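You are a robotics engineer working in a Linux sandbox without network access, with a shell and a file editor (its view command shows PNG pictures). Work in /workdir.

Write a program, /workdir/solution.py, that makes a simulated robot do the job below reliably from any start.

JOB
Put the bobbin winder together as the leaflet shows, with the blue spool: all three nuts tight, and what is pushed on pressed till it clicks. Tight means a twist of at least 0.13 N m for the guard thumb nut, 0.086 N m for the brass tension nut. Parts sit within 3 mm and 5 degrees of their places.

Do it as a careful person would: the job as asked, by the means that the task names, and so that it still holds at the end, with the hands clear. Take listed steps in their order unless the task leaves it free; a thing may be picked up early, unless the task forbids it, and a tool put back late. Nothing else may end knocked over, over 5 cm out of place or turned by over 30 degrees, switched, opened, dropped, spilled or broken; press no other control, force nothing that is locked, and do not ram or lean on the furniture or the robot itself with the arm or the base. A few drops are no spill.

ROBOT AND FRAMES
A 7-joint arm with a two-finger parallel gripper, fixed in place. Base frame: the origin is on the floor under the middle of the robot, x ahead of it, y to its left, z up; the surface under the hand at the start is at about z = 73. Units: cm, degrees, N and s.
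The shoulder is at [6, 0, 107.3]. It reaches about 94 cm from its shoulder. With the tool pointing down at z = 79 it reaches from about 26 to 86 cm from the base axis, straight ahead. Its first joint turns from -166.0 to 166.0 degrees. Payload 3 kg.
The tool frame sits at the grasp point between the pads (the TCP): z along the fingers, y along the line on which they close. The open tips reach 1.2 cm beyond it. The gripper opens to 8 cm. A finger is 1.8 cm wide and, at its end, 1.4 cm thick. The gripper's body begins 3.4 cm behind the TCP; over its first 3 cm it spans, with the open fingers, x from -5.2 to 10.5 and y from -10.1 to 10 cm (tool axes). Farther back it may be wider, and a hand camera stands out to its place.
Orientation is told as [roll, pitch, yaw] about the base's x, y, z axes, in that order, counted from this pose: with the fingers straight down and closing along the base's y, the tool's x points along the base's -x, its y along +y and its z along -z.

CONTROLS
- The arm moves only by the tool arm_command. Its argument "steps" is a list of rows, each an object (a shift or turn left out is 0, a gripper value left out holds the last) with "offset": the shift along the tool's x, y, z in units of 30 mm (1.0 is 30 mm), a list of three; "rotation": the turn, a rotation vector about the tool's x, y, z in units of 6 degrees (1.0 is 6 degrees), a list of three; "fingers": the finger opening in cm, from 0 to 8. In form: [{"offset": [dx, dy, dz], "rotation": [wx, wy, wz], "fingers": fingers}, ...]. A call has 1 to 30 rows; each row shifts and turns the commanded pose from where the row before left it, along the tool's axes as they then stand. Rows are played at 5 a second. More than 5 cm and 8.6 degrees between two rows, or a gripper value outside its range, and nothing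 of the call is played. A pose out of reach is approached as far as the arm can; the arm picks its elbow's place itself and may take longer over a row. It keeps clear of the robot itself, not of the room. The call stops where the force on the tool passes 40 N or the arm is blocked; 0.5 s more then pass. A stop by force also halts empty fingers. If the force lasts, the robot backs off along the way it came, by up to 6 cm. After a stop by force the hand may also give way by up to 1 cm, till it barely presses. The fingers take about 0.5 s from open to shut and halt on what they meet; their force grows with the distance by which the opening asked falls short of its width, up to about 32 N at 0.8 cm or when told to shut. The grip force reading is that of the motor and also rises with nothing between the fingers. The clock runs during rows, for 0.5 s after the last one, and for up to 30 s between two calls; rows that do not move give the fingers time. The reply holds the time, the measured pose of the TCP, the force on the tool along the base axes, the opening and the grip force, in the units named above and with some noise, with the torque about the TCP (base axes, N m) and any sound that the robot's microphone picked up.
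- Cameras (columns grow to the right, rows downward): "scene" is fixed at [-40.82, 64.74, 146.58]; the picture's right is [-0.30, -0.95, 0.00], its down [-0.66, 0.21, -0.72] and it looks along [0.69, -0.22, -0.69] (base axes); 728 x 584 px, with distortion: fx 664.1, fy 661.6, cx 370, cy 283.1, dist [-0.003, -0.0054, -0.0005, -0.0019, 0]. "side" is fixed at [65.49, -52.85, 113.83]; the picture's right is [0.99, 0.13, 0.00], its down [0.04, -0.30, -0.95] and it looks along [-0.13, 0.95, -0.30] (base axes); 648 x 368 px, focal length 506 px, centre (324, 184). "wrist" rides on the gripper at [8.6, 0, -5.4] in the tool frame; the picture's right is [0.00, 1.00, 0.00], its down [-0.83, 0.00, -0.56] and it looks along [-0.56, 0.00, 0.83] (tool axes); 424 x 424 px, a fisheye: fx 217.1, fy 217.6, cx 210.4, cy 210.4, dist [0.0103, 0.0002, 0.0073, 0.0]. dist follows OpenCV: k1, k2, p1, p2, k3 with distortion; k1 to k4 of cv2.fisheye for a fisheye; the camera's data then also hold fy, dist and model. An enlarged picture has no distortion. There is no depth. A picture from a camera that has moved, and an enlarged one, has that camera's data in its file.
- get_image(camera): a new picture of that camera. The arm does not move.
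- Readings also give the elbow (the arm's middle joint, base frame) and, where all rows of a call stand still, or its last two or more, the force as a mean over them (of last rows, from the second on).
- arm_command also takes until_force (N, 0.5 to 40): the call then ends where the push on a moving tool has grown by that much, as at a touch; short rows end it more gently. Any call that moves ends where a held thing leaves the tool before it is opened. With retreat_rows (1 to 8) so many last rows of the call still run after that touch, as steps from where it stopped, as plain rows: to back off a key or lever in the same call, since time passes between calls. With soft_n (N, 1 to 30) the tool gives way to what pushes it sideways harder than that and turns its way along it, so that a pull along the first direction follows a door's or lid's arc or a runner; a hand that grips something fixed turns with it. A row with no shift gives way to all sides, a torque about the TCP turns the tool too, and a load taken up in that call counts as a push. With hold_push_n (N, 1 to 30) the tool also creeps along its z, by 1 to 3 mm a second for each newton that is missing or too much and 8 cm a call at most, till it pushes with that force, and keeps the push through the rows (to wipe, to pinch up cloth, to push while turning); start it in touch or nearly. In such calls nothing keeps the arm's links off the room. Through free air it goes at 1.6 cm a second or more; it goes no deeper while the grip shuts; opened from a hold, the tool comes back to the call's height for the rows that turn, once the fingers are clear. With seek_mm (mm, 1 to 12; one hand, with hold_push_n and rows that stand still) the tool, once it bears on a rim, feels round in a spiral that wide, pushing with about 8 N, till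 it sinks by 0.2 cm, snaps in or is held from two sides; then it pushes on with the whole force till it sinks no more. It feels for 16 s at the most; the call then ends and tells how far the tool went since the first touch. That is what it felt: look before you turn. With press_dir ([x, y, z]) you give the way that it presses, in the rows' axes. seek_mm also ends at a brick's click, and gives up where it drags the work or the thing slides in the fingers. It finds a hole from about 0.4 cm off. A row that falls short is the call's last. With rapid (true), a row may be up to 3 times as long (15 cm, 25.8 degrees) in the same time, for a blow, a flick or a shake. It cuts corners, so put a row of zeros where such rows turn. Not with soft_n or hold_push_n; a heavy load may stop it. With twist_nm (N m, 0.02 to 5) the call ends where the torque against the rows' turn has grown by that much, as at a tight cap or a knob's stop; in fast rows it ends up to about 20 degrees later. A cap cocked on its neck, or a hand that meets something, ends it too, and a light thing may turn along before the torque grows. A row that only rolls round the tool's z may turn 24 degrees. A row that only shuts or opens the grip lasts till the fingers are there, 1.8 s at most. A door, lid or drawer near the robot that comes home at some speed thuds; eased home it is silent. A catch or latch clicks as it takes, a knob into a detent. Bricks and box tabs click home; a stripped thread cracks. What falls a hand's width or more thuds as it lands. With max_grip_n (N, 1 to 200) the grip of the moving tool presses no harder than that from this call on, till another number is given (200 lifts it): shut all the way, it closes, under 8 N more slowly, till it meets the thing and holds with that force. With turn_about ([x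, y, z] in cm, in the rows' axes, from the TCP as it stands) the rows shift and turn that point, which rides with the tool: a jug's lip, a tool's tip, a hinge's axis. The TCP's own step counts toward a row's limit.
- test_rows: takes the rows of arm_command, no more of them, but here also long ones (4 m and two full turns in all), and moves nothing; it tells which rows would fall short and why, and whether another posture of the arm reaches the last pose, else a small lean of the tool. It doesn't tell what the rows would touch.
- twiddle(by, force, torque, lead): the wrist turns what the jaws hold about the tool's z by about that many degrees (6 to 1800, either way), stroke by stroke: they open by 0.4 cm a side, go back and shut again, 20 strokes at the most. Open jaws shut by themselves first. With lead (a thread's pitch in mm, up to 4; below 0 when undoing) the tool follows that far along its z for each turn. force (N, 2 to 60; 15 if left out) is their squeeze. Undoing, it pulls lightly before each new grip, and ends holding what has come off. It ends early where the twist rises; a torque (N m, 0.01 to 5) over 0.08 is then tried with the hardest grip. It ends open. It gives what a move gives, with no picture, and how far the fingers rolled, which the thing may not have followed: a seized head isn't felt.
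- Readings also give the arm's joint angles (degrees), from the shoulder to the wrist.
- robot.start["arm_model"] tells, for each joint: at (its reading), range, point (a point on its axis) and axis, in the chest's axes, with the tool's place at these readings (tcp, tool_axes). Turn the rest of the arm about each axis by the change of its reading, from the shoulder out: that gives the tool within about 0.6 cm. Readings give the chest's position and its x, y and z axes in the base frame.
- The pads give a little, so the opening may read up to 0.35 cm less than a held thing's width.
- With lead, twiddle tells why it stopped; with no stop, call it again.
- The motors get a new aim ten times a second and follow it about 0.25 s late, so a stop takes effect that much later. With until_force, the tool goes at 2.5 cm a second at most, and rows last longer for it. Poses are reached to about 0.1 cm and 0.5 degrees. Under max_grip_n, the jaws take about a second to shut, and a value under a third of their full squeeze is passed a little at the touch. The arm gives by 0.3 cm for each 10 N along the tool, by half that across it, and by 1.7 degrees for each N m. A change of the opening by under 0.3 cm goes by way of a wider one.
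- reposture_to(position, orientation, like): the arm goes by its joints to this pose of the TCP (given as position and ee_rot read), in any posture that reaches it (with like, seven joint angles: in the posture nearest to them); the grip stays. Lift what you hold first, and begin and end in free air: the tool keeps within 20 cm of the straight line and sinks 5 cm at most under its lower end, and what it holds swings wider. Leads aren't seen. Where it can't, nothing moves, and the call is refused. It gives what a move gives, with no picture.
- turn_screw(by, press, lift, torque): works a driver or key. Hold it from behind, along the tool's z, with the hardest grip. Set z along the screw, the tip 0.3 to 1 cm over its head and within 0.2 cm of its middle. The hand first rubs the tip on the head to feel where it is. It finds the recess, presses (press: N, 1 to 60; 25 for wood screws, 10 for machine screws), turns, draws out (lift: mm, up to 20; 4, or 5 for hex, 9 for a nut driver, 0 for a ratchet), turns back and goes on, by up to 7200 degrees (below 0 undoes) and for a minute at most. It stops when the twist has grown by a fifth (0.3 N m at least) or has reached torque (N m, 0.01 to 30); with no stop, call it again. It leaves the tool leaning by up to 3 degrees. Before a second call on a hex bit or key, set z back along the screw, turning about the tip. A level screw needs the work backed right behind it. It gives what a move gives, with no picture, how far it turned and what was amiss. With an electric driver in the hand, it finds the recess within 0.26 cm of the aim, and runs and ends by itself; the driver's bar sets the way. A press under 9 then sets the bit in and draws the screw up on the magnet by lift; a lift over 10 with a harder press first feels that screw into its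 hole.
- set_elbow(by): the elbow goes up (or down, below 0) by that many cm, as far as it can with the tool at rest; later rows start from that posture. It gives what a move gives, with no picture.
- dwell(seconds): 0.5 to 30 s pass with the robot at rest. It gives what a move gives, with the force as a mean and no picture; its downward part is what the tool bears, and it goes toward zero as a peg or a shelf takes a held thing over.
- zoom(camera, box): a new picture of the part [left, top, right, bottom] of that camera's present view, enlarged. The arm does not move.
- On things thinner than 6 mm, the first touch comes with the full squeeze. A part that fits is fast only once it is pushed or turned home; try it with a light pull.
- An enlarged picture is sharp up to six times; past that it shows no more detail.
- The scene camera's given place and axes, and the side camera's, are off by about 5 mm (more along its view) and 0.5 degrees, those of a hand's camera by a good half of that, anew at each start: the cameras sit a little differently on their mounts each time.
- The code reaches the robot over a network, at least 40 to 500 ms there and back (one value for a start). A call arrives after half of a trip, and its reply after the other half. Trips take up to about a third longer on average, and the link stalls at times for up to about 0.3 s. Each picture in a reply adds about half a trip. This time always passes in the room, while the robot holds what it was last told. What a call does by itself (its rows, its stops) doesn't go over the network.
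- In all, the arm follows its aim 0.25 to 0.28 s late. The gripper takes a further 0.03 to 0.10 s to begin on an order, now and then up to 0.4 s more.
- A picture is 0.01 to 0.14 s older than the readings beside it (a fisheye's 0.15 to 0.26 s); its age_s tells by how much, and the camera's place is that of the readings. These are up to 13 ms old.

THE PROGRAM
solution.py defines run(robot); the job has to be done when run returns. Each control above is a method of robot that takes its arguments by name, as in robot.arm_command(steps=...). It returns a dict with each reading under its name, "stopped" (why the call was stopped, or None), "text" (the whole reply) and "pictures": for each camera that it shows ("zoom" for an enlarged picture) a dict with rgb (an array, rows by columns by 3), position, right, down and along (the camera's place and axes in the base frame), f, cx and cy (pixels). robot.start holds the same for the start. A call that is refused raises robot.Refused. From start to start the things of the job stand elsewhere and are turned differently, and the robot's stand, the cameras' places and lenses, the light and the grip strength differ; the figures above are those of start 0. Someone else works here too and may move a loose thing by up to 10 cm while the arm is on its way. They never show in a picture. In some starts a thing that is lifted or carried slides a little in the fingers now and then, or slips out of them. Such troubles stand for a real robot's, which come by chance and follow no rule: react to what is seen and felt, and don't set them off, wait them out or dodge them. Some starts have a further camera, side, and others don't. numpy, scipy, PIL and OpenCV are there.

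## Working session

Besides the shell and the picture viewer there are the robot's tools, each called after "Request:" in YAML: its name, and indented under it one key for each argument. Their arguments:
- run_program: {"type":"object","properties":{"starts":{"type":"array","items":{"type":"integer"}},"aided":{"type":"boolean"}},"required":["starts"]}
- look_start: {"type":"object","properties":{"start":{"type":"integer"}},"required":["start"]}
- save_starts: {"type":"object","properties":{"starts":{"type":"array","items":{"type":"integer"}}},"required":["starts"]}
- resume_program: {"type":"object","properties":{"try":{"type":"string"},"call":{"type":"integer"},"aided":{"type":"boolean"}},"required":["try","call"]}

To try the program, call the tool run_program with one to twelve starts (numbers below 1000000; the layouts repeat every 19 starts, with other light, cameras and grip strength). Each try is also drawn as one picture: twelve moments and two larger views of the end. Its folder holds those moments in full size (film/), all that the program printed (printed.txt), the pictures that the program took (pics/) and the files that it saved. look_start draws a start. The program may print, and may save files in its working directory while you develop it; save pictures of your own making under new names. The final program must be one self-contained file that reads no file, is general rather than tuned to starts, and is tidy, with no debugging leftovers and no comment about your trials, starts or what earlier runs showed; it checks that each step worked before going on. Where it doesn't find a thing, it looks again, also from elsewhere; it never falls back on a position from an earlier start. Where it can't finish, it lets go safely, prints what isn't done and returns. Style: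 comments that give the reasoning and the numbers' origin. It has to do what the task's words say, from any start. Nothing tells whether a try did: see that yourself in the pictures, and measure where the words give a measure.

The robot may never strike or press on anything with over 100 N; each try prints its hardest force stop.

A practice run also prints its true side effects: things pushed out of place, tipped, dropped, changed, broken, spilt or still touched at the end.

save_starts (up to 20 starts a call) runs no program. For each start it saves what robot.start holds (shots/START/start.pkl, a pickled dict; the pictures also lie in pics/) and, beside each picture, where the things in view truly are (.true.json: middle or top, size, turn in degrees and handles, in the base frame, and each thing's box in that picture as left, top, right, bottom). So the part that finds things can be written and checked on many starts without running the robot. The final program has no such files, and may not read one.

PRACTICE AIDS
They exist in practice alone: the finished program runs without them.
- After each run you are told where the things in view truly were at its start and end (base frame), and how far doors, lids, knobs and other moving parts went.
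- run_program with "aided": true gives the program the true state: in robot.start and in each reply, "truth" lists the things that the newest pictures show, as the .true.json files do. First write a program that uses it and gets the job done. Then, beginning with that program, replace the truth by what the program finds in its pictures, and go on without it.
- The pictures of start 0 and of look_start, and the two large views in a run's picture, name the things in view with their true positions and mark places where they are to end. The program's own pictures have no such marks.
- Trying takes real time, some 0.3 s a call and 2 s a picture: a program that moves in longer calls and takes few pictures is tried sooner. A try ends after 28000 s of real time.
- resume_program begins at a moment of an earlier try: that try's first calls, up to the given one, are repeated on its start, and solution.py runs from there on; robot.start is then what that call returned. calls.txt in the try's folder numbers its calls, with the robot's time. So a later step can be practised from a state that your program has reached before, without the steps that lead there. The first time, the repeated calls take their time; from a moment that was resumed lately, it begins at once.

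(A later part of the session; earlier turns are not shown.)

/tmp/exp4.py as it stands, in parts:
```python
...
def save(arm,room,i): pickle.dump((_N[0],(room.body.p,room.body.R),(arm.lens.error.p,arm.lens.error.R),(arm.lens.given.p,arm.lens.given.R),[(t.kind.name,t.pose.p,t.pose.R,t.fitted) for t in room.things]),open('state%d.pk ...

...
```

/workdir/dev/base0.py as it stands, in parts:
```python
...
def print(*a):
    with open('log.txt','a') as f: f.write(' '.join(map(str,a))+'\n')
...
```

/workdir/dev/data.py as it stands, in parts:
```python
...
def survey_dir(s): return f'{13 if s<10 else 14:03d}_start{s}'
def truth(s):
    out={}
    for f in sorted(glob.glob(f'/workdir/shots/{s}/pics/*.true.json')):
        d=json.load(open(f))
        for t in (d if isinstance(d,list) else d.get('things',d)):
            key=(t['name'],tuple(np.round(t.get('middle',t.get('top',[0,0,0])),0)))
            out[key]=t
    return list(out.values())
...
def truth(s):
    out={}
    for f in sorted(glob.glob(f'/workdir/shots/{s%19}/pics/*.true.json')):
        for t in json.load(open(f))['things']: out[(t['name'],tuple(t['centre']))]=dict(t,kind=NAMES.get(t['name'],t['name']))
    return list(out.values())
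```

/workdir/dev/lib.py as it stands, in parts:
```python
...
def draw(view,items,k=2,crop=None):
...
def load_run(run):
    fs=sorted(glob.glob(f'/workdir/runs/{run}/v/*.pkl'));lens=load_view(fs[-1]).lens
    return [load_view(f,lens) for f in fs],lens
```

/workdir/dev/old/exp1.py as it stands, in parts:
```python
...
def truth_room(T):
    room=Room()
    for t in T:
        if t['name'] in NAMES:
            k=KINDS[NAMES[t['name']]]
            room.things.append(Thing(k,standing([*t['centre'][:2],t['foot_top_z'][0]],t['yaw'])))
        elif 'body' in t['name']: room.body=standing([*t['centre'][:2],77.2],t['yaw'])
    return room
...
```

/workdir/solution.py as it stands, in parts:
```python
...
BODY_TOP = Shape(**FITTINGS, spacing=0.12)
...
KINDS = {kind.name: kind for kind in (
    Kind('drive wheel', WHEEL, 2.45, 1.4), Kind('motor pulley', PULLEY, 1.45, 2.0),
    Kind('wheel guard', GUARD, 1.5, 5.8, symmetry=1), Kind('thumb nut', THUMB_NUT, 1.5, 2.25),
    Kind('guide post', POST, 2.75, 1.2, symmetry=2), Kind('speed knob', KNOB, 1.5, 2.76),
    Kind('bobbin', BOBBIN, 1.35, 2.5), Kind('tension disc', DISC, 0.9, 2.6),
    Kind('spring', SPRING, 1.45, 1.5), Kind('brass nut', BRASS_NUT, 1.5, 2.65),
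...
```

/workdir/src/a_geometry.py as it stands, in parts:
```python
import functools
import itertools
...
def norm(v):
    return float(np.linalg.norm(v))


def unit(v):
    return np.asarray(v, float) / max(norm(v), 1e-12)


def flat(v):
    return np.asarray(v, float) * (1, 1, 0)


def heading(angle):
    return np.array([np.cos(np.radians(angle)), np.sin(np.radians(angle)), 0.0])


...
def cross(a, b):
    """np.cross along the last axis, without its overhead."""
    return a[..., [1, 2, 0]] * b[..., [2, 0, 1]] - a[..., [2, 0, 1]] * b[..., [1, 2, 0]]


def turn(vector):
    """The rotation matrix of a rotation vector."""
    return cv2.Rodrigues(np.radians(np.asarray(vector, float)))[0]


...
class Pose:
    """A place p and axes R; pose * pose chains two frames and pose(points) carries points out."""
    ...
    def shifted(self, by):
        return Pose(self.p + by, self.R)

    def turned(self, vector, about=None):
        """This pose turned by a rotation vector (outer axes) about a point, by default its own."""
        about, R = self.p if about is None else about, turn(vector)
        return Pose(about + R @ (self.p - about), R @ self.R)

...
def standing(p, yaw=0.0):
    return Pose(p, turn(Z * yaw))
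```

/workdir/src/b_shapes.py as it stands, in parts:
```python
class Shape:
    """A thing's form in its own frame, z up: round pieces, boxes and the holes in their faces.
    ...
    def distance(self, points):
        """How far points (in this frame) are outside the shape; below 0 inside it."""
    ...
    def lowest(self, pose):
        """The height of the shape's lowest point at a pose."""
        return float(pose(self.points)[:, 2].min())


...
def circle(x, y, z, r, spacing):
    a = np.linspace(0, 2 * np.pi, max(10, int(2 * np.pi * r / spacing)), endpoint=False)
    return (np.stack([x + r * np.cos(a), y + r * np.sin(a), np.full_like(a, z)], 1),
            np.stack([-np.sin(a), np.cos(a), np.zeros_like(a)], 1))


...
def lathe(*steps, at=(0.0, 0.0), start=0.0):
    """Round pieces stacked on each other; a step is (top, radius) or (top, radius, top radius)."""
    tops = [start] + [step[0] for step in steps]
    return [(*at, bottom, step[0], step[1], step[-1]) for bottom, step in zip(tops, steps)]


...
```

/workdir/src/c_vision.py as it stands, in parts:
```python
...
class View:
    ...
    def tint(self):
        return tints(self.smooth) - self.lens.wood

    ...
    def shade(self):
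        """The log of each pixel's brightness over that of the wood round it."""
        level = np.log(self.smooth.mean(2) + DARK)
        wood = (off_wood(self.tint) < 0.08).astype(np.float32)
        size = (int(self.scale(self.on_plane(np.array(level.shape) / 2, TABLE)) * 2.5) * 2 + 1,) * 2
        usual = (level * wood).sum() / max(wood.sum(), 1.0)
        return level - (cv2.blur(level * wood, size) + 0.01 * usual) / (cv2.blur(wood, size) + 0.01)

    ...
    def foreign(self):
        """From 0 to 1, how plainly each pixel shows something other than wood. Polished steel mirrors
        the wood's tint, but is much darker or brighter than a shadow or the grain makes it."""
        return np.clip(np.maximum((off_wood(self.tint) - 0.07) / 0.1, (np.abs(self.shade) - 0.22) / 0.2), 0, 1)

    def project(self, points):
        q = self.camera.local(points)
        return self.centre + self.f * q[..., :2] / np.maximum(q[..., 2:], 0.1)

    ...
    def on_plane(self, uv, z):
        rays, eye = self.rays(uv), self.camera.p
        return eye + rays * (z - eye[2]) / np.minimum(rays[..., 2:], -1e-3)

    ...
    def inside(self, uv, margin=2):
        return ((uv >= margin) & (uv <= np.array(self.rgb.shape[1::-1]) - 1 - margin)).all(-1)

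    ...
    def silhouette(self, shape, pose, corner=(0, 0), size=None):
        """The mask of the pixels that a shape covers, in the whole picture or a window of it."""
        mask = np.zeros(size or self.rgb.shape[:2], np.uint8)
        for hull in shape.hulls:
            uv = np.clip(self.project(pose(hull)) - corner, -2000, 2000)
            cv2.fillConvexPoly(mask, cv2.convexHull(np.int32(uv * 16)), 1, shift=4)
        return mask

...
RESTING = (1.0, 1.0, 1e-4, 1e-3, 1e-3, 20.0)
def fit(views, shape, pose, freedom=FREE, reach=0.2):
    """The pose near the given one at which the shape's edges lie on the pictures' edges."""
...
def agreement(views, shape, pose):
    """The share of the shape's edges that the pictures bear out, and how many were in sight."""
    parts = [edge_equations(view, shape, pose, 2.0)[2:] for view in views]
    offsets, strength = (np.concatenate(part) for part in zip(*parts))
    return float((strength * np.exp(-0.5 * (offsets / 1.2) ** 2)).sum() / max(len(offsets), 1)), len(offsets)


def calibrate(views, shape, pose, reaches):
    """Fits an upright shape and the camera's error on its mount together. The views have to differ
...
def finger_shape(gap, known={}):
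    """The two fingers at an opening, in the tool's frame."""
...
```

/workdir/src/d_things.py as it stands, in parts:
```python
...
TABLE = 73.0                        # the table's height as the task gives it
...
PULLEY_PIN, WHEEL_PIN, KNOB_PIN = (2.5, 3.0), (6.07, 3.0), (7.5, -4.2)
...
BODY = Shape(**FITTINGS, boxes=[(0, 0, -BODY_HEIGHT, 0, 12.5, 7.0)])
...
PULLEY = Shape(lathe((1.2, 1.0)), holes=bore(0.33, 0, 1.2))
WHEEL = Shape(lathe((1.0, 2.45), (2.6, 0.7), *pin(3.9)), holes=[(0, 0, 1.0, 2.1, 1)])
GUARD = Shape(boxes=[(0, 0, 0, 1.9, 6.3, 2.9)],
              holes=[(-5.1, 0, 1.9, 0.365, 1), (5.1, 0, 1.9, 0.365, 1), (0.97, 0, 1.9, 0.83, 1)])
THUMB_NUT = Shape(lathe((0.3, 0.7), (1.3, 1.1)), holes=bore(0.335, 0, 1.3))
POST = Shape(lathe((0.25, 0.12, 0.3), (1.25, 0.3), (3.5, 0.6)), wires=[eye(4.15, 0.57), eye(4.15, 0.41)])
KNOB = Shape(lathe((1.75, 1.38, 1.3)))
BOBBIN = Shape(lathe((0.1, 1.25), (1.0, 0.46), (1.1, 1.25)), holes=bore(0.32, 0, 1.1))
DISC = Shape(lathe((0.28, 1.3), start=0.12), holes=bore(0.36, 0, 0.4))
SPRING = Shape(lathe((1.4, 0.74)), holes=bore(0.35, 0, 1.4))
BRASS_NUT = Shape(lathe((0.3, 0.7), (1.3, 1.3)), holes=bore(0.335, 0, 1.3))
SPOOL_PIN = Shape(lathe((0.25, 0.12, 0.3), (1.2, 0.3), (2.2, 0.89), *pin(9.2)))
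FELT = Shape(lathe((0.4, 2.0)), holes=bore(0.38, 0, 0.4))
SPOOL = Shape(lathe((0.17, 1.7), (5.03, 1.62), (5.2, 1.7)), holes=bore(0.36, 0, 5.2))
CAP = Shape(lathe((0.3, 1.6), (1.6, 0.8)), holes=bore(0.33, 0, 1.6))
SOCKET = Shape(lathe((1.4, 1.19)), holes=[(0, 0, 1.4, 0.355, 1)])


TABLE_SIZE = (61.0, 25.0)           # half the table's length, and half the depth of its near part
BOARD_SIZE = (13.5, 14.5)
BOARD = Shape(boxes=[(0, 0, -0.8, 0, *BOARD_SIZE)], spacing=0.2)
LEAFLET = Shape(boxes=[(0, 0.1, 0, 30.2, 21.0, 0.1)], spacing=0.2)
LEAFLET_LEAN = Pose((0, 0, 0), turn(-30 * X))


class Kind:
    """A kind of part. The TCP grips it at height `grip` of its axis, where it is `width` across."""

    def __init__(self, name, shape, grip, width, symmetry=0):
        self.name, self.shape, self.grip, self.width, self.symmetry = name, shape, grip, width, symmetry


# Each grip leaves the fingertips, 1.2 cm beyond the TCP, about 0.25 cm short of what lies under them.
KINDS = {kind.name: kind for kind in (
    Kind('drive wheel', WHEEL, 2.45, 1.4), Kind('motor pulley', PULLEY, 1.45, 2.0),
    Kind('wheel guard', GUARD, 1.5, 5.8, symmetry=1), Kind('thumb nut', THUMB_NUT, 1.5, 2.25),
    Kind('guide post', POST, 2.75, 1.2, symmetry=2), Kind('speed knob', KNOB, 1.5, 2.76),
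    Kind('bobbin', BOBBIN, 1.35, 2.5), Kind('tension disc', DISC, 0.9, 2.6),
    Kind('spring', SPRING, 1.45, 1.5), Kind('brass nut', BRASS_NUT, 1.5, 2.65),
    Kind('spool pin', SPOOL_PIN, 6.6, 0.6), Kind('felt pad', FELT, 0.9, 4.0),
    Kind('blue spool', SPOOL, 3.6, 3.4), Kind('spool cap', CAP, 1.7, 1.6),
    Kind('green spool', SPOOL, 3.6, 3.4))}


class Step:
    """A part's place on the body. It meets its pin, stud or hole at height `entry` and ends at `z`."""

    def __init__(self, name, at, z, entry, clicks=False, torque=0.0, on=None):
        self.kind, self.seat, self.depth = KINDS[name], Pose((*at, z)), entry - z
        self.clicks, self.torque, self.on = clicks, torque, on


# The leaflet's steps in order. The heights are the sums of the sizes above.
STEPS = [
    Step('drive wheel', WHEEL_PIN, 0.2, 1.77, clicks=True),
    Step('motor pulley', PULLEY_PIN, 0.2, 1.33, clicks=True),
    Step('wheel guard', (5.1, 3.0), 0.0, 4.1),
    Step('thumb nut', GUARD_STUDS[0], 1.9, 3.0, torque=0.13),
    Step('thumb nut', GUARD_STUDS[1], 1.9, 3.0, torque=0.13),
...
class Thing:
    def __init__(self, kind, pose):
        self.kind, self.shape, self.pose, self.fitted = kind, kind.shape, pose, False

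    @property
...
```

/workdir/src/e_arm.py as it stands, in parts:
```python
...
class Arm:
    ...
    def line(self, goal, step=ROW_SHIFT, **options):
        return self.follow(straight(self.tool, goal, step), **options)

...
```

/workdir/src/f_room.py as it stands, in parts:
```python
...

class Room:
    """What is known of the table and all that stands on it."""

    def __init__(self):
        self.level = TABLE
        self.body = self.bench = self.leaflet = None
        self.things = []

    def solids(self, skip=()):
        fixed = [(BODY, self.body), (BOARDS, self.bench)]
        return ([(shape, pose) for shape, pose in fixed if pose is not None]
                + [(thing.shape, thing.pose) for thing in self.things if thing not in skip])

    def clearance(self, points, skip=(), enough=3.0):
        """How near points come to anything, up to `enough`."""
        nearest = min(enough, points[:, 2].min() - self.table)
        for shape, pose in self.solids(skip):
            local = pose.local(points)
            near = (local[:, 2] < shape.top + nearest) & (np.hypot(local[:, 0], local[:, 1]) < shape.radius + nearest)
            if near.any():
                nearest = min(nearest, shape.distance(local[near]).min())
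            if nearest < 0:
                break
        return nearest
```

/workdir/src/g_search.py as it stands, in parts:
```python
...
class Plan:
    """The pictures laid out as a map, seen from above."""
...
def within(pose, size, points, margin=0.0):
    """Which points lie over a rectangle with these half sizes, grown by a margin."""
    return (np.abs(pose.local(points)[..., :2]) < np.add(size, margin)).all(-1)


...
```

View /tmp/o.png

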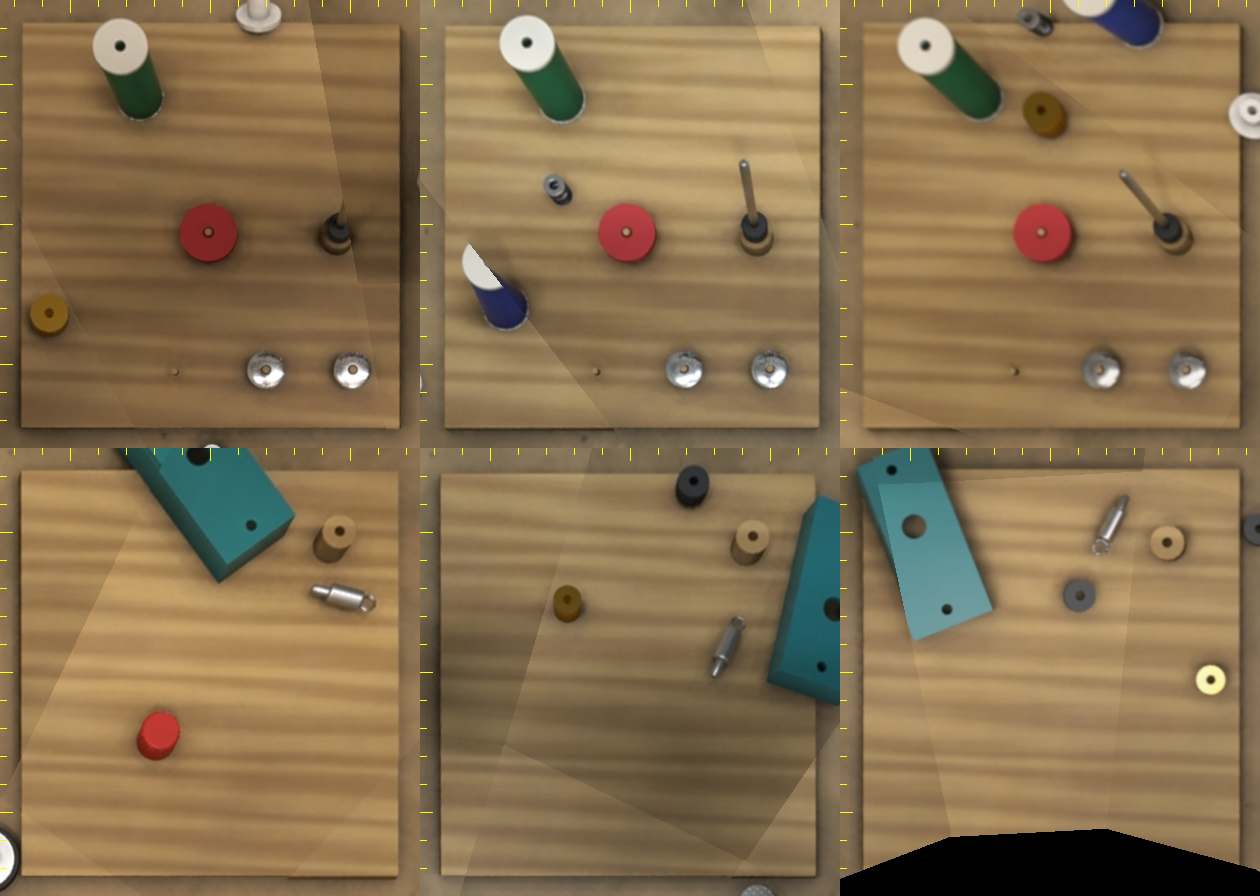

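```bash
cd /workdir && cat > /tmp/p4.py <<'EOF'
exec(open('/workdir/dev/data.py').read())
from PIL import Image
R=pickle.load(open('/tmp/furn.pkl','rb'))
img=np.full((900,1100,3),255,np.uint8)
cols={}
import colorsys
names=list(KINDS)
stats={}
for s in range(19):
    vs,lens=load_run(survey_dir(s));r=R[s];lens.wood=r['wood'];body=calibrate(vs,BODY_TOP,Pose(*r['body']),[.3,.2,.2,.1])
    T=[t for t in truth(s) if t['kind'] in KINDS and t['tilt']<3]+[dict(kind='green spool',centre=Pose(*r['b0'])((-5,9,0)),foot_top_z=[73.8],yaw=0)]
    for t in T:
        k=KINDS[t['kind']];P=standing([*t['centre'][:2],t['foot_top_z'][0]],t['yaw'])
        V=[v for v in vs if v.inside(v.project(P(k.shape.middle)),25)]
        if not V: print('unseen',s,k.name);continue
        P=fit(V,k.shape,P,RESTING,.4)
        for v in V:
            m=cv2.erode(v.silhouette(k.shape,P),np.ones((3,3)))>0
            if m.sum()<5: continue
            x=v.tint[m];stats.setdefault(k.name,[]).append((*x.mean(0),v.shade[m].mean(),v.foreign[m].mean(),len(V)))
            c=tuple(int(255*u) for u in colorsys.hsv_to_rgb(names.index(k.name)*7%15/15,1,.8))
            for q in x[::max(1,len(x)//12)]: cv2.circle(img,(int(600+q[0]*280),int(450-q[1]*250)),1,c,-1)
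for i,n in enumerate(names):
    c=tuple(int(255*u) for u in colorsys.hsv_to_rgb(i*7%15/15,1,.8));cv2.putText(img,n,(5,20+i*20),0,.6,c,2)
    if n in stats:
        a=np.array(stats[n]);print('%-13s'%n,len(a),' '.join(str(np.percentile(a[:,j],[0,10,50,90,100]).round(2)) for j in range(4)),a[:,4].min())
for t in np.arange(-2,2.1,.5):
    cv2.line(img,(int(600+t*280),0),(int(600+t*280),900),(200,200,200) if t else 0);cv2.line(img,(0,int(450-t*250)),(1100,int(450-t*250)),(200,200,200) if t else 0)
Image.fromarray(img).save('/tmp/o.png')
EOF
python3 /tmp/p4.py
```

```text
drive wheel   39 [-0.51 -0.46 -0.42 -0.38 -0.34] [0.1  0.1  0.12 0.14 0.17] [-0.3   0.04  0.34  0.45  0.56] [0.94 0.99 1.   1.   1.  ] 1.0
motor pulley  41 [-0.4  -0.19  0.75  0.98  1.11] [-0.74 -0.67 -0.53 -0.06  0.07] [-0.63 -0.54  0.05  0.53  0.71] [0.58 0.95 1.   1.   1.  ] 2.0
wheel guard   23 [-1.22 -1.17 -0.98 -0.81 -0.77] [-0.65 -0.6  -0.41 -0.25 -0.2 ] [-0.49 -0.27  0.01  0.11  0.15] [0.99 0.99 1.   1.   1.  ] 1.0
thumb nut     62 [-0.42 -0.41 -0.38 -0.35 -0.26] [0.07 0.1  0.11 0.12 0.13] [-0.84 -0.73 -0.53 -0.4  -0.35] [0.7 1.  1.  1.  1. ] 1.0
guide post    6 [-0.36 -0.32 -0.23 -0.08 -0.07] [0.01 0.02 0.07 0.1  0.11] [-0.17 -0.15  0.09  0.25  0.37] [0.31 0.42 0.75 0.93 0.96] 1.0
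speed knob    31 [0.23 0.29 0.72 0.93 0.97] [0.7  0.73 0.95 1.06 1.08] [-0.43 -0.38 -0.21  0.02  0.18] [0.87 1.   1.   1.   1.  ] 1.0
bobbin        35 [-0.5  -0.43 -0.38 -0.22 -0.12] [0.07 0.08 0.11 0.14 0.18] [-0.52 -0.42  0.14  0.6   0.66] [0.75 0.99 1.   1.   1.  ] 1.0
tension disc  85 [-0.44 -0.4  -0.35 -0.33 -0.33] [0.08 0.09 0.1  0.12 0.14] [0.07 0.12 0.23 0.32 0.43] [0.9  0.95 0.97 0.98 1.  ] 1.0
spring        37 [-0.48 -0.46 -0.34 -0.3  -0.26] [0.09 0.09 0.11 0.14 0.17] [-0.51 -0.44 -0.1   0.35  0.52] [0.79 0.99 1.   1.   1.  ] 1.0
brass nut     32 [-0.3   0.22  0.97  1.09  1.17] [-0.79 -0.77 -0.7  -0.35  0.08] [-0.58 -0.52 -0.18  0.4   0.56] [0.94 0.98 1.   1.   1.  ] 1.0
spool pin     35 [-0.26 -0.19 -0.14 -0.12 -0.08] [0.04 0.04 0.05 0.08 0.09] [-0.57 -0.52 -0.45 -0.38 -0.31] [0.5  0.63 0.71 0.82 0.89] 1.0
felt pad      38 [0.56 0.57 0.59 0.62 0.66] [1.05 1.09 1.12 1.15 1.16] [-0.24 -0.23 -0.2  -0.18 -0.15] [0.97 0.99 0.99 0.99 0.99] 1.0
blue spool    23 [-0.78 -0.75 -0.55 -0.36 -0.33] [0.08 0.12 0.28 0.35 0.37] [-0.25 -0.05  0.13  0.42  0.6 ] [0.99 1.   1.   1.   1.  ] 1.0
green spool   24 [-0.46 -0.43 -0.38 -0.33 -0.27] [-0.45 -0.43 -0.34 -0.25 -0.1 ] [-0.4  -0.3  -0.13  0.04  0.14] [0.98 1.   1.   1.   1.  ] 1.0
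```

View /tmp/o.png

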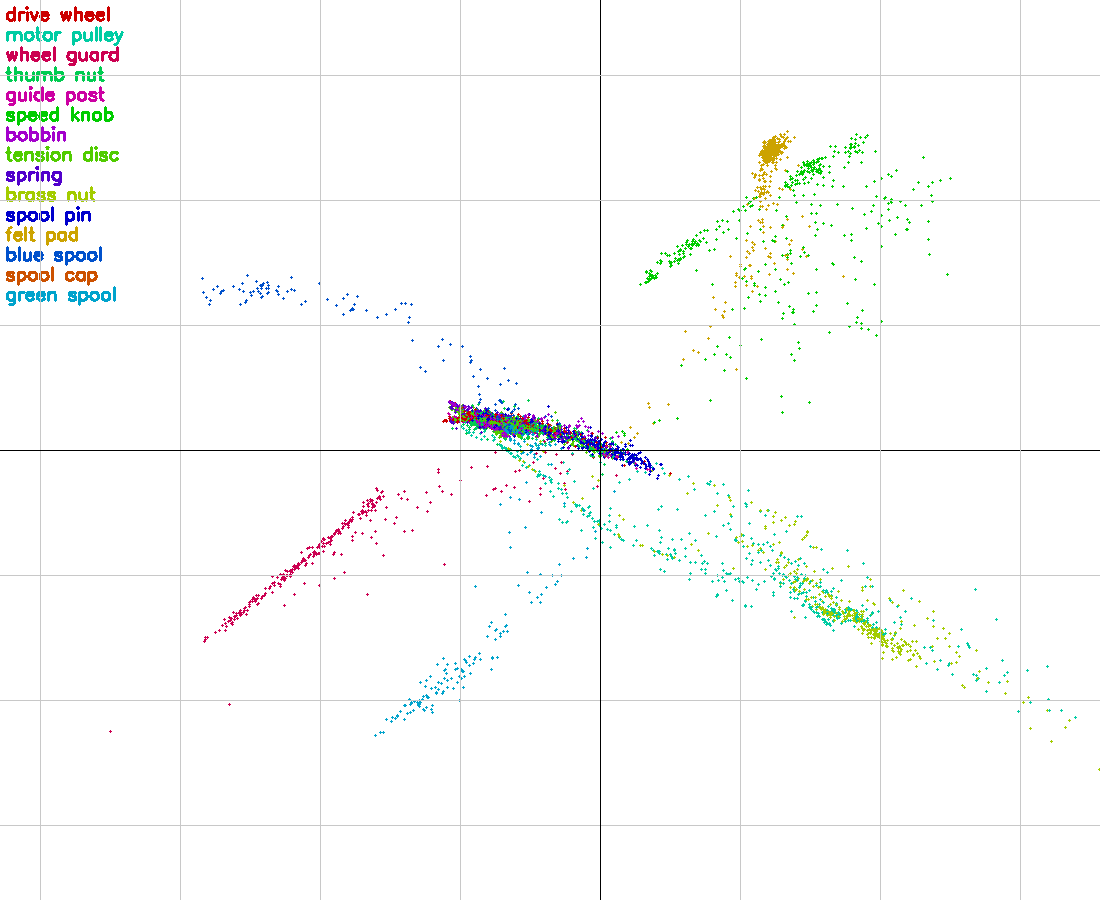

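```bash
cd /workdir && python3 - <<'EOF'
p='src/d_things.py';s=open(p).read()
a=s.index("SOCKET = Shape");b=s.index("class Step:")
s=s[:a]+'''
TABLE_SIZE = (61.0, 25.0)           # half the table's length, and half the depth of its near part
LEAFLET = Shape(boxes=[(0, 0.1, 0, 30.2, 21.0, 0.1)], spacing=0.2)
LEAFLET_LEAN = Pose((0, 0, 0), turn(-30 * X))

# The two boards, from the middle of their tops: the left has shouldered pegs and a socket, the right a socket.
BOARD_SIZE, BOARD_HEIGHT = (13.5, 14.5), 0.8
BOARD = Shape(boxes=[(0, 0, -BOARD_HEIGHT, 0, *BOARD_SIZE)], spacing=0.2)
PEGS, PEG_SHOULDER = [(10.0, -10.5), (4.0, -10.5), (0.0, -1.0)], 0.8
SOCKETS, SOCKET_FLOOR = [(9.0, -1.0), (8.5, 9.0)], 0.2
SOCKET = Shape(lathe((1.4, 1.19)), holes=[(0, 0, 1.4, 0.355, 1)])
BOARDS = [Shape(lathe((1.4, 1.19), at=SOCKETS[0]) + lathe((0.5, 0.26), at=(-2.5, -10.5))
                + [piece for peg in PEGS for piece in lathe((PEG_SHOULDER, 0.7), (1.3, 0.26), at=peg)], BOARD.boxes),
          Shape(lathe((1.4, 1.19), at=SOCKETS[1]), BOARD.boxes)]


class Kind:
    """A kind of part. The pads hold it between the heights `band`, where it is `width` across, with the
    fingertips down to the height `tips`. `symmetry` counts the turns about its axis at which it looks
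    the same (0 for a round part), and `shades` bounds its brightness beside the wood's."""

    def __init__(self, name, shape, colour, band, width, tips, symmetry=0, reversible=False, shades=(-9, 9)):
        self.name, self.shape, self.colour, self.shades = name, shape, colour, shades
        self.band, self.width, self.tips = band, width, tips
        self.symmetry, self.reversible = symmetry, reversible


# The fingertips end about 0.25 cm short of what lies under them, where a part is taken and where it goes.
KINDS = {kind.name: kind for kind in (
    Kind('drive wheel', WHEEL, 'grey', (1.0, 2.6), 1.4, 1.25),
    Kind('motor pulley', PULLEY, 'brass', (0.0, 1.2), 2.0, 0.25, reversible=True),
    Kind('wheel guard', GUARD, 'teal', (0.0, 1.9), 5.8, 0.3, symmetry=1),
    Kind('thumb nut', THUMB_NUT, 'grey', (0.3, 1.3), 2.25, 0.3, shades=(-9, -0.25)),
    Kind('guide post', POST, 'grey', (1.25, 3.5), 1.2, 1.55, symmetry=2),
    Kind('speed knob', KNOB, 'red', (0.0, 1.75), 2.76, 0.3),
    Kind('bobbin', BOBBIN, 'grey', (0.0, 1.1), 2.5, 0.15, reversible=True),
    Kind('tension disc', DISC, 'grey', (0.0, 0.4), 2.6, -0.3, reversible=True),
    Kind('spring', SPRING, 'grey', (0.0, 1.4), 1.5, 0.25, reversible=True),
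    Kind('brass nut', BRASS_NUT, 'brass', (0.3, 1.3), 2.65, 0.3),
    Kind('spool pin', SPOOL_PIN, 'grey', (2.2, 8.9), 0.6, 4.9),
    Kind('felt pad', FELT, 'red', (0.0, 0.4), 4.0, -0.3, reversible=True),
    Kind('blue spool', SPOOL, 'blue', (0.2, 5.0), 3.3, 2.4, reversible=True),
    Kind('spool cap', CAP, 'grey', (0.3, 1.6), 1.6, 0.5, shades=(0.1, 9)),
    Kind('green spool', SPOOL, 'green', (0.2, 5.0), 3.3, 2.4, reversible=True))}


'''+s[b:]
s=s.replace("Step('drive wheel', WHEEL_PIN, 0.2, 1.77, clicks=True)","Step('drive wheel', WHEEL_PIN, 0.2, 1.77)")
s=s.replace("""    def __init__(self, kind, pose):
        self.kind, self.shape, self.pose, self.fitted = kind, kind.shape, pose, False
""","""    def __init__(self, kind, pose=None):
        self.kind, self.shape, self.pose = kind, kind.shape, pose
        self.lost = pose is None        # then `pose`, if any, is where it was last seen
""")
open(p,'w').write(s)
p='src/f_room.py';s=open(p).read()
a=s.index("class Room:")
s=s[:a]+'''class Room:
    """What is known of the table and all that stands on it."""

    def __init__(self):
        self.level = TABLE
        self.table = self.leaflet = self.body = None
        self.boards = []
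        self.loose = [Thing(step.kind) for step in STEPS] + [Thing(KINDS['green spool'])]
        self.mounted = []               # things whose poses count from the body's

    def solids(self, skip=()):
        return ([(LEAFLET, self.leaflet), (BODY, self.body), *zip(BOARDS, self.boards)]
                + [(thing.shape, self.body * thing.pose) for thing in self.mounted if thing not in skip]
                + [(thing.shape, thing.pose) for thing in self.loose if not thing.lost and thing not in skip])

    def ground(self, points):
        """The height of the table or board under points."""
        on_board = np.any([within(board, BOARD_SIZE, points) for board in self.boards], 0)
        return self.level + BOARD_HEIGHT * on_board

    def clearance(self, points, skip=(), enough=3.0):
        """How near points come to anything, up to `enough`."""
        nearest = min(enough, points[:, 2].min() - self.level)
        for shape, pose in self.solids(skip):
            local = pose.local(points)
            near = (local[:, 2] < shape.top + nearest) & (np.hypot(local[:, 0], local[:, 1]) < shape.radius + nearest)
            if near.any():
                nearest = min(nearest, shape.distance(local[near]).min())
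            if nearest < 0:
                break
        return nearest


'''
open(p,'w').write(s)
EOF
cat > src/h_parts.py <<'EOF'
# ----------------------------------------------------------------------------------------------
# Telling the parts apart.
# ----------------------------------------------------------------------------------------------

# Tints counted from the table's. A colour has a second, paler entry where the light glares on it.
PALETTE = [('grey', -0.42, 0.12), ('grey', -0.15, 0.05), ('grey', 0.15, -0.05), ('red', 0.7, 1.1), ('red', 0.35, 0.7),
           ('brass', 0.9, -0.65), ('brass', 0.1, -0.42), ('teal', -1.25, -0.6), ('teal', -0.85, -0.25),
           ('green', -0.55, -0.95), ('blue', -1.1, 0.62)]


def colour_shares(tint):
    nearest = np.linalg.norm(tint[:, None] - np.array([entry[1:] for entry in PALETTE]), axis=2).argmin(1)
    shares = collections.Counter()
    for entry, count in zip(PALETTE, np.bincount(nearest, minlength=len(PALETTE))):
        shares[entry[0]] += count / max(len(tint), 1)
    return shares


def grown(mask, pixels):
    return cv2.dilate(mask, cv2.getStructuringElement(cv2.MORPH_ELLIPSE, (2 * max(1, round(pixels)) + 1,) * 2))


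class Evidence:
    """A view, and which of its pixels are still to be accounted for by some part."""

    def __init__(self, view, room, skip=()):
        self.view = view
        view.blockers = room.solids(skip)
        rows, columns = view.rgb.shape[:2]
        ground = view.on_plane(np.stack(np.meshgrid(np.arange(columns), np.arange(rows)), -1), room.level)
        self.on_table = within(room.table, TABLE_SIZE, ground, -0.3)
        self.open = np.ones((rows, columns), bool)
        self.cover(finger_shape(view.gap), view.tool)
        for shape, pose in view.blockers:
            if shape not in BOARDS:
                self.cover(shape, pose)

    def cover(self, shape, pose):
        margin = min(0.25 * self.view.scale(pose(shape.middle)), 8)
        self.open &= grown(self.view.silhouette(shape, pose), margin) == 0

    @property
    def unexplained(self):
        return np.where(self.open & self.on_table, self.view.foreign, np.nan).astype(np.float32)

    def window(self, shape, pose, slack):
        """In a window round a shape: its silhouette, a ring round that, and a slice that cuts the window
        out of a picture. None if the shape is out of the picture."""
        view, middle = self.view, pose(shape.middle)
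        uv, scale = view.project(middle), view.scale(middle)
        if not view.inside(uv):
            return None
        half = 1.25 * (shape.size + slack + 0.4) * scale
        low = np.maximum(uv - half, 0).astype(int)
        high = np.minimum(uv + half, view.rgb.shape[1::-1]).astype(int)
        inner = view.silhouette(shape, pose, low, tuple((high - low)[::-1]))
        return inner > 0, grown(inner, 0.3 * scale) > inner, np.s_[low[1]:high[1], low[0]:high[0]]


def slide(evidence, shape, pose, slack):
    """The level shift of a pose at which its silhouette best covers what isn't wood, with its score."""
    ticks = np.linspace(-slack, slack, 25)
    shifts = np.stack([*np.meshgrid(ticks, ticks), np.zeros((25, 25))], -1)
    middle, total, count = pose(shape.middle), np.zeros((25, 25), np.float32), 0
    for item in evidence:
        window = item.window(shape, pose, slack)
        if window is None or not window[0].any() or not window[1].any():
            continue
        inner, ring, cut = window
        signed = np.nan_to_num(item.unexplained[cut] - 0.5)
        kernel = (inner / inner.sum() - ring / ring.sum()).astype(np.float32)
        response = cv2.filter2D(signed, -1, kernel, borderType=cv2.BORDER_CONSTANT)
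        moved = item.view.project(middle + shifts) - item.view.project(middle) + np.array(kernel.shape[::-1]) // 2
        total += cv2.remap(response, moved.astype(np.float32), None, cv2.INTER_LINEAR)
        count += 1
    cell = np.unravel_index(total.argmax(), total.shape)
    return total[cell] / max(count, 1), pose.shifted(shifts[cell])


def likeness(evidence, kind, pose):
    """How well a part at a pose accounts for the pictures, from about 0 to 1: by its silhouette against
    the wood, by its edges and by its colour. None if too little of it would be in sight."""
    cover, spill, tints_seen, shades, best_share, sight = [], [], [], [], 0.0, 0.0
    for item in evidence:
        window = item.window(kind.shape, pose, 0.0)
        if window is None:
            continue
        inner, ring, cut = window
        shown = inner & item.open[cut]
        if shown.sum() < max(0.3 * inner.sum(), 12):
            continue
        sight = max(sight, shown.sum() / inner.sum())
        cover.append(item.view.foreign[cut][shown])
        spill.append(item.view.foreign[cut][ring & item.open[cut] & item.on_table[cut]])
        shades.append(item.view.shade[cut][shown])
        tints_seen.append(item.view.tint[cut][shown][::max(1, shown.sum() // 200)])
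        best_share = max(best_share, colour_shares(tints_seen[-1])[kind.colour])
    if sight < 0.4:
        return None
    spill = np.concatenate(spill)
    silhouette = np.concatenate(cover).mean() - spill.sum() / max(len(spill), 1)
    shares, shade = colour_shares(np.vstack(tints_seen)), np.concatenate(shades).mean()
    wrong = 1 - sum(shares[colour] for colour in {'grey', kind.colour})
    flaws = wrong + 0.3 * max(0.0, 1 - best_share / 0.1) + max(0.0, kind.shades[0] - shade, shade - kind.shades[1])
    edges = agreement([item.view for item in evidence], kind.shape, pose)[0]
    DEBUG[:] = silhouette, edges, flaws, sight
    return (silhouette + edges) / 2 - flaws


DEBUG = []


def resting_tilts(shape):
    """The tilts at which a shape can lie on a table: on a long side of its profile's hull."""
    if len(shape.boxes):
        return [0.0, 180.0]
    profile = [(side * r, z) for _, _, z0, z1, r0, r1 in shape.pieces for z, r in ((z0, r0), (z1, r1)) for side in (-1, 1)]
    hull = cv2.convexHull(np.float32(profile))[:, 0]
    tilts = {0}
    for a, b in zip(hull, np.roll(hull, -1, 0)):
        side = b - a
        if norm(side) > 0.95 and 0.0 < (shape.middle[1:] - a) @ side / (side @ side) < 1.0:
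            tilts.add(abs(round(np.degrees(np.arctan2(side[1], side[0])))))
    return sorted(tilts)


def guesses(room, kind, spot):
    """The ways in which a part could rest with its middle over a spot."""
    shape, poses = kind.shape, []
    rim = spot + min(shape.radius + 0.5, 3.0) * np.array([heading(a) for a in range(0, 360, 15)])
    heights = room.ground(rim)
    for tilt in resting_tilts(shape):
        if kind.reversible and tilt > 91:
            continue
        turns = 1 if tilt % 180 == 0 and kind.symmetry != 1 else 8 if kind.reversible or kind.symmetry == 1 else 16
        for yaw in np.arange(turns) * 22.5:
            pose = Pose((0, 0, 0), turn(Z * yaw) @ turn(Y * tilt))
            pose = pose.shifted(flat(spot - pose(shape.middle)) - Z * shape.lowest(pose))
            poses += [pose.shifted(Z * z) for z in np.unique(heights)]
            if tilt == 0 and np.ptp(heights) > 0:       # with one side up on a board's edge
                uphill = unit(flat(rim[heights == heights.max()].mean(0) - spot))
                slope = np.degrees(np.arcsin(min(BOARD_HEIGHT / (1.8 * shape.radius), 0.5)))
                poses.append(pose.turned(slope * cross(uphill, Z)).shifted(Z * (room.level + 0.45)))
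    perches = [room.boards[0]((*peg, PEG_SHOULDER)) for peg in PEGS]
    perches += [board((*socket, SOCKET_FLOOR)) for board, socket in zip(room.boards, SOCKETS)]
    return poses + [Pose(perch) for perch in perches if norm(flat(perch - spot)) < 2.5]


def best_pose(evidence, room, kind, spot, slack):
    """The pose near a spot at which a kind of part best accounts for the pictures, with its likeness."""
    views = [item.view for item in evidence]
    slid = sorted((slide(evidence, kind.shape, pose, slack) for pose in guesses(room, kind, spot)), key=lambda s: -s[0])
    best = -1.0, None
    for score, pose in slid[:3]:
        if score < max(0.15, slid[0][0] - 0.15):
            break
        ways = [pose] + ([pose.turned(pose.axis * 180)] if kind.symmetry == 1 else [])
        for way in ways:
            way = fit(views, kind.shape, way, SETTLING, 0.35)
            mark = likeness(evidence, kind, way)
            if mark is not None and mark > best[0]:
                best = mark, way
    return best


SETTLING = (1.0, 1.0, 0.03, 1.0, 1.0, 20.0)


def seeds(evidence, room, middle, half):
    """Spots where the pictures show something that no known thing accounts for, the plainest first."""
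    plan = Plan([item.view for item in evidence], middle, half)
    layer = plan.draw([item.unexplained for item in evidence], room.level + 1.0, 0.0)
    layer = cv2.GaussianBlur(layer, (0, 0), 0.35 / CELL)
    depth = cv2.distanceTransform(np.uint8(layer > 0.3), cv2.DIST_L2, 5) * CELL + layer / 2
    spots = []
    while depth.max() > 0.5:
        cell = np.unravel_index(depth.argmax(), depth.shape)
        spots.append(plan.points[cell] + Z * (room.level + 1.0))
        depth[np.linalg.norm(plan.points - plan.points[cell], axis=-1) < depth[cell] + 1.0] = 0
    return spots


def find_parts(room, views, wanted, middle, half):
    """Gives the things in `wanted` the places where the pictures show them, if they do."""
    evidence = [Evidence(view, room, wanted) for view in views]
    offers = []
    for spot in seeds(evidence, room, middle, half):
        near = [item for item in evidence if item.view.inside(item.view.project(spot), 4)]
        patches = [item.view.tint[cut][item.open[cut] & (item.view.foreign[cut] > 0.5)]
                   for item in near for cut in [item.window(BOBBIN, Pose(spot), 0.0)] if cut for cut in [cut[2]]]
        if not patches:
            continue
        shares = colour_shares(np.vstack(patches))
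        for kind in dict.fromkeys(thing.kind for thing in wanted):
            if shares[kind.colour] > 0.03 or (shares['grey'] > 0.5 and kind.colour in ('brass', 'blue', 'green')):
                mark, pose = best_pose(near, room, kind, spot, 1.2 + 0.4 * kind.shape.size)
                if mark > 0.2:
                    offers.append((mark, kind, pose, near))
    OFFERS[:] = offers
    found = []
    for mark, kind, pose, near in sorted(offers, key=lambda offer: -offer[0]):
        waiting = [thing for thing in wanted if thing.kind is kind and thing not in found]
        if waiting and (likeness(near, kind, pose) or 0.0) > LIKELY:
            thing = min(waiting, key=lambda thing: 0.0 if thing.pose is None else norm(thing.pose.p - pose.p))
            thing.pose, thing.lost, thing.mark = pose, False, mark
            found.append(thing)
            for item in evidence:
                item.cover(kind.shape, pose)
    return found


LIKELY = 0.4
OFFERS = []


EOF
sed -i 's/^import functools/import collections\nimport functools/' src/a_geometry.py
cat > /tmp/p5.py <<'EOF'
exec(open('/workdir/dev/data.py').read())
import time
R=pickle.load(open('/tmp/furn.pkl','rb'))
def setup(s):
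    vs,lens=load_run(survey_dir(s));r=R[s];lens.wood=r['wood'];room=Room()
    room.table,room.leaflet=Pose(*r['table']),Pose(*r['leaflet']);room.boards=[Pose(*r['b0']),Pose(*r['b1'])]
    room.body=calibrate(vs,BODY_TOP,Pose(*r['body']),[.3,.2,.2,.1]);room.level=room.body.p[2]-4.2
    room.boards=[fit(vs,BOARD,b.shifted(Z*(room.level-73)),RESTING,.3) for b in room.boards]
    room.leaflet=fit(vs,LEAFLET,room.leaflet.shifted(Z*(room.level-73)),RESTING,.3)
    return vs,room
if __name__=='__main__':
  print({k:resting_tilts(v.shape) for k,v in KINDS.items()})
  for s in map(int,sys.argv[1:]):
    vs,room=setup(s);t0=time.time()
    found=find_parts(room,vs,room.loose,room.table.p,66)
    T=truth(s);out=[]
    for th in room.loose:
        if th.lost: out.append('LOST '+th.kind.name);continue
        c=[t for t in T if t['kind']==th.kind.name]
        rival=max([(o[0],o[1].name) for o in OFFERS if o[1] is not th.kind and norm(o[2](o[1].shape.middle)-th.middle)<1.5]+[(0,'')])
        note=''
        if c:
            t=min(c,key=lambda t:norm(t['centre']-th.middle));e=norm(flat(t['centre']-th.middle));dz=th.middle[2]-room.level+73-t['centre'][2]
            dt=min(abs(th.pose.tilt-t['tilt']),abs(180-th.pose.tilt-t['tilt']) if th.kind.reversible else 999)
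            if e>.8 or abs(dz)>.45 or dt>12: note='ERR %.1f dz %.1f tilt %d/%d'%(e,dz,th.pose.tilt,t['tilt'])
        if note or th.mark<.6 or th.mark-rival[0]<.07: out.append('%s %.2f (%s %.2f) %s'%(th.kind.name,th.mark,rival[1],rival[0],note))
    print(s,'%.0fs'%(time.time()-t0),'lvl %.2f'%room.level,len(OFFERS),'; '.join(out),flush=True)
EOF
(python3 /tmp/p5.py 0 1 2 3 4 > /tmp/a.txt 2>&1 &  python3 /tmp/p5.py 5 6 7 8 9 > /tmp/b.txt 2>&1; wait); cat /tmp/a.txt /tmp/b.txt
```

```text
Still running in the background as job /tmp/bash_jobs.1000/a5c0e2184241 (pid 3243).
```

```bash
cat /tmp/a.txt /tmp/b.txt; ps aux | grep p5 | head; nproc; uptime
```

```text
{'drive wheel': [0, 129], 'motor pulley': [0, 90, 180], 'wheel guard': [0.0, 180.0], 'thumb nut': [0, 90, 180], 'guide post': [0, 90, 180], 'speed knob': [0, 93, 180], 'bobbin': [0, 90, 180], 'tension disc': [0, 180], 'spring': [0, 90, 180], 'brass nut': [0, 90, 180], 'spool pin': [0, 95], 'felt pad': [0, 180], 'blue spool': [0, 90, 180], 'spool cap': [0, 122, 180], 'green spool': [0, 90, 180]}
0 209s lvl 72.76 229 motor pulley 0.55 (bobbin 0.56) ; wheel guard 0.81 ( 0.00) ERR 0.1 dz 0.0 tilt 179/0; thumb nut 0.71 (bobbin 0.65) ; guide post 0.66 (bobbin 0.44) ERR 0.1 dz -0.7 tilt 1/0; tension disc 0.75 (bobbin 0.75) ; tension disc 0.72 (bobbin 0.70) ; brass nut 0.65 (motor pulley 0.45) ERR 0.4 dz 0.5 tilt 0/33; felt pad 0.55 (speed knob 0.36) 
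1 120s lvl 73.15 131 wheel guard 0.72 ( 0.00) ERR 0.1 dz 0.2 tilt 175/5; thumb nut 0.81 (tension disc 0.75) ; guide post 0.53 (spool pin 0.54) ERR 73.3 dz -1.8 tilt 89/0; bobbin 0.75 (tension disc 0.74) ERR 73.4 dz 0.3 tilt 0/27; tension disc 0.68 (bobbin 0.72) ; tension disc 0.48 (spring 0.37) ERR 68.5 dz -0.8 tilt 0/0; spring 0.61 (bobbin 0.43) ERR 0.1 dz 0.0 tilt 89/0; felt pad 0.58 (speed knob 0.28) 
2 90s lvl 73.32 127 wheel guard 0.52 ( 0.00) ; thumb nut 0.79 (tension disc 0.79) ; tension disc 0.72 (bobbin 0.71) ; tension disc 0.71 (bobbin 0.69) ; spring 0.61 (bobbin 0.44) ERR 0.1 dz 0.0 tilt 89/0
{'drive wheel': [0, 129], 'motor pulley': [0, 90, 180], 'wheel guard': [0.0, 180.0], 'thumb nut': [0, 90, 180], 'guide post': [0, 90, 180], 'speed knob': [0, 93, 180], 'bobbin': [0, 90, 180], 'tension disc': [0, 180], 'spring': [0, 90, 180], 'brass nut': [0, 90, 180], 'spool pin': [0, 95], 'felt pad': [0, 180], 'blue spool': [0, 90, 180], 'spool cap': [0, 122, 180], 'green spool': [0, 90, 180]}
5 118s lvl 72.96 219 drive wheel 0.49 (guide post 0.48) ERR 47.3 dz -0.6 tilt 129/0; thumb nut 0.70 (bobbin 0.69) ERR 0.1 dz 0.8 tilt 0/0; bobbin 0.75 (tension disc 0.71) ERR 25.3 dz 0.8 tilt 0/0; tension disc 0.76 (bobbin 0.71) ; tension disc 0.47 (bobbin 0.60) ERR 19.2 dz -1.6 tilt 0/0; felt pad 0.57 (speed knob 0.37) ; blue spool 0.73 ( 0.00) ERR 0.8 dz -0.8 tilt 1/0
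6 145s lvl 73.38 147 drive wheel 0.53 (spool cap 0.35) ERR 0.5 dz -0.6 tilt 128/0; bobbin 0.84 (tension disc 0.83) ; tension disc 0.81 (bobbin 0.78) ; tension disc 0.77 (bobbin 0.76) ; felt pad 0.56 (speed knob 0.37) ; blue spool 0.59 (green spool 0.54) 
7 151s lvl 72.91 194 thumb nut 0.78 (bobbin 0.76) ; tension disc 0.77 (bobbin 0.77) ; tension disc 0.73 (bobbin 0.75) ; felt pad 0.57 ( 0.00) ; blue spool 0.54 ( 0.00) 
8 103s lvl 72.79 153 thumb nut 0.73 (bobbin 0.73) ; LOST thumb nut; guide post 0.54 (spring 0.52) ERR 19.3 dz -0.8 tilt 90/90; tension disc 0.82 (thumb nut 0.81) ERR 19.8 dz -1.6 tilt 0/0; tension disc 0.72 (bobbin 0.73) ; spring 0.59 (tension disc 0.45) ERR 0.1 dz 0.0 tilt 90/0
agent     3273  0.0  0.0   4320  2680 ?        S    19:15   0:00 grep p5
2
 19:15:56 up  1:51,  0 users,  load average: 2.05, 1.80, 1.05
```

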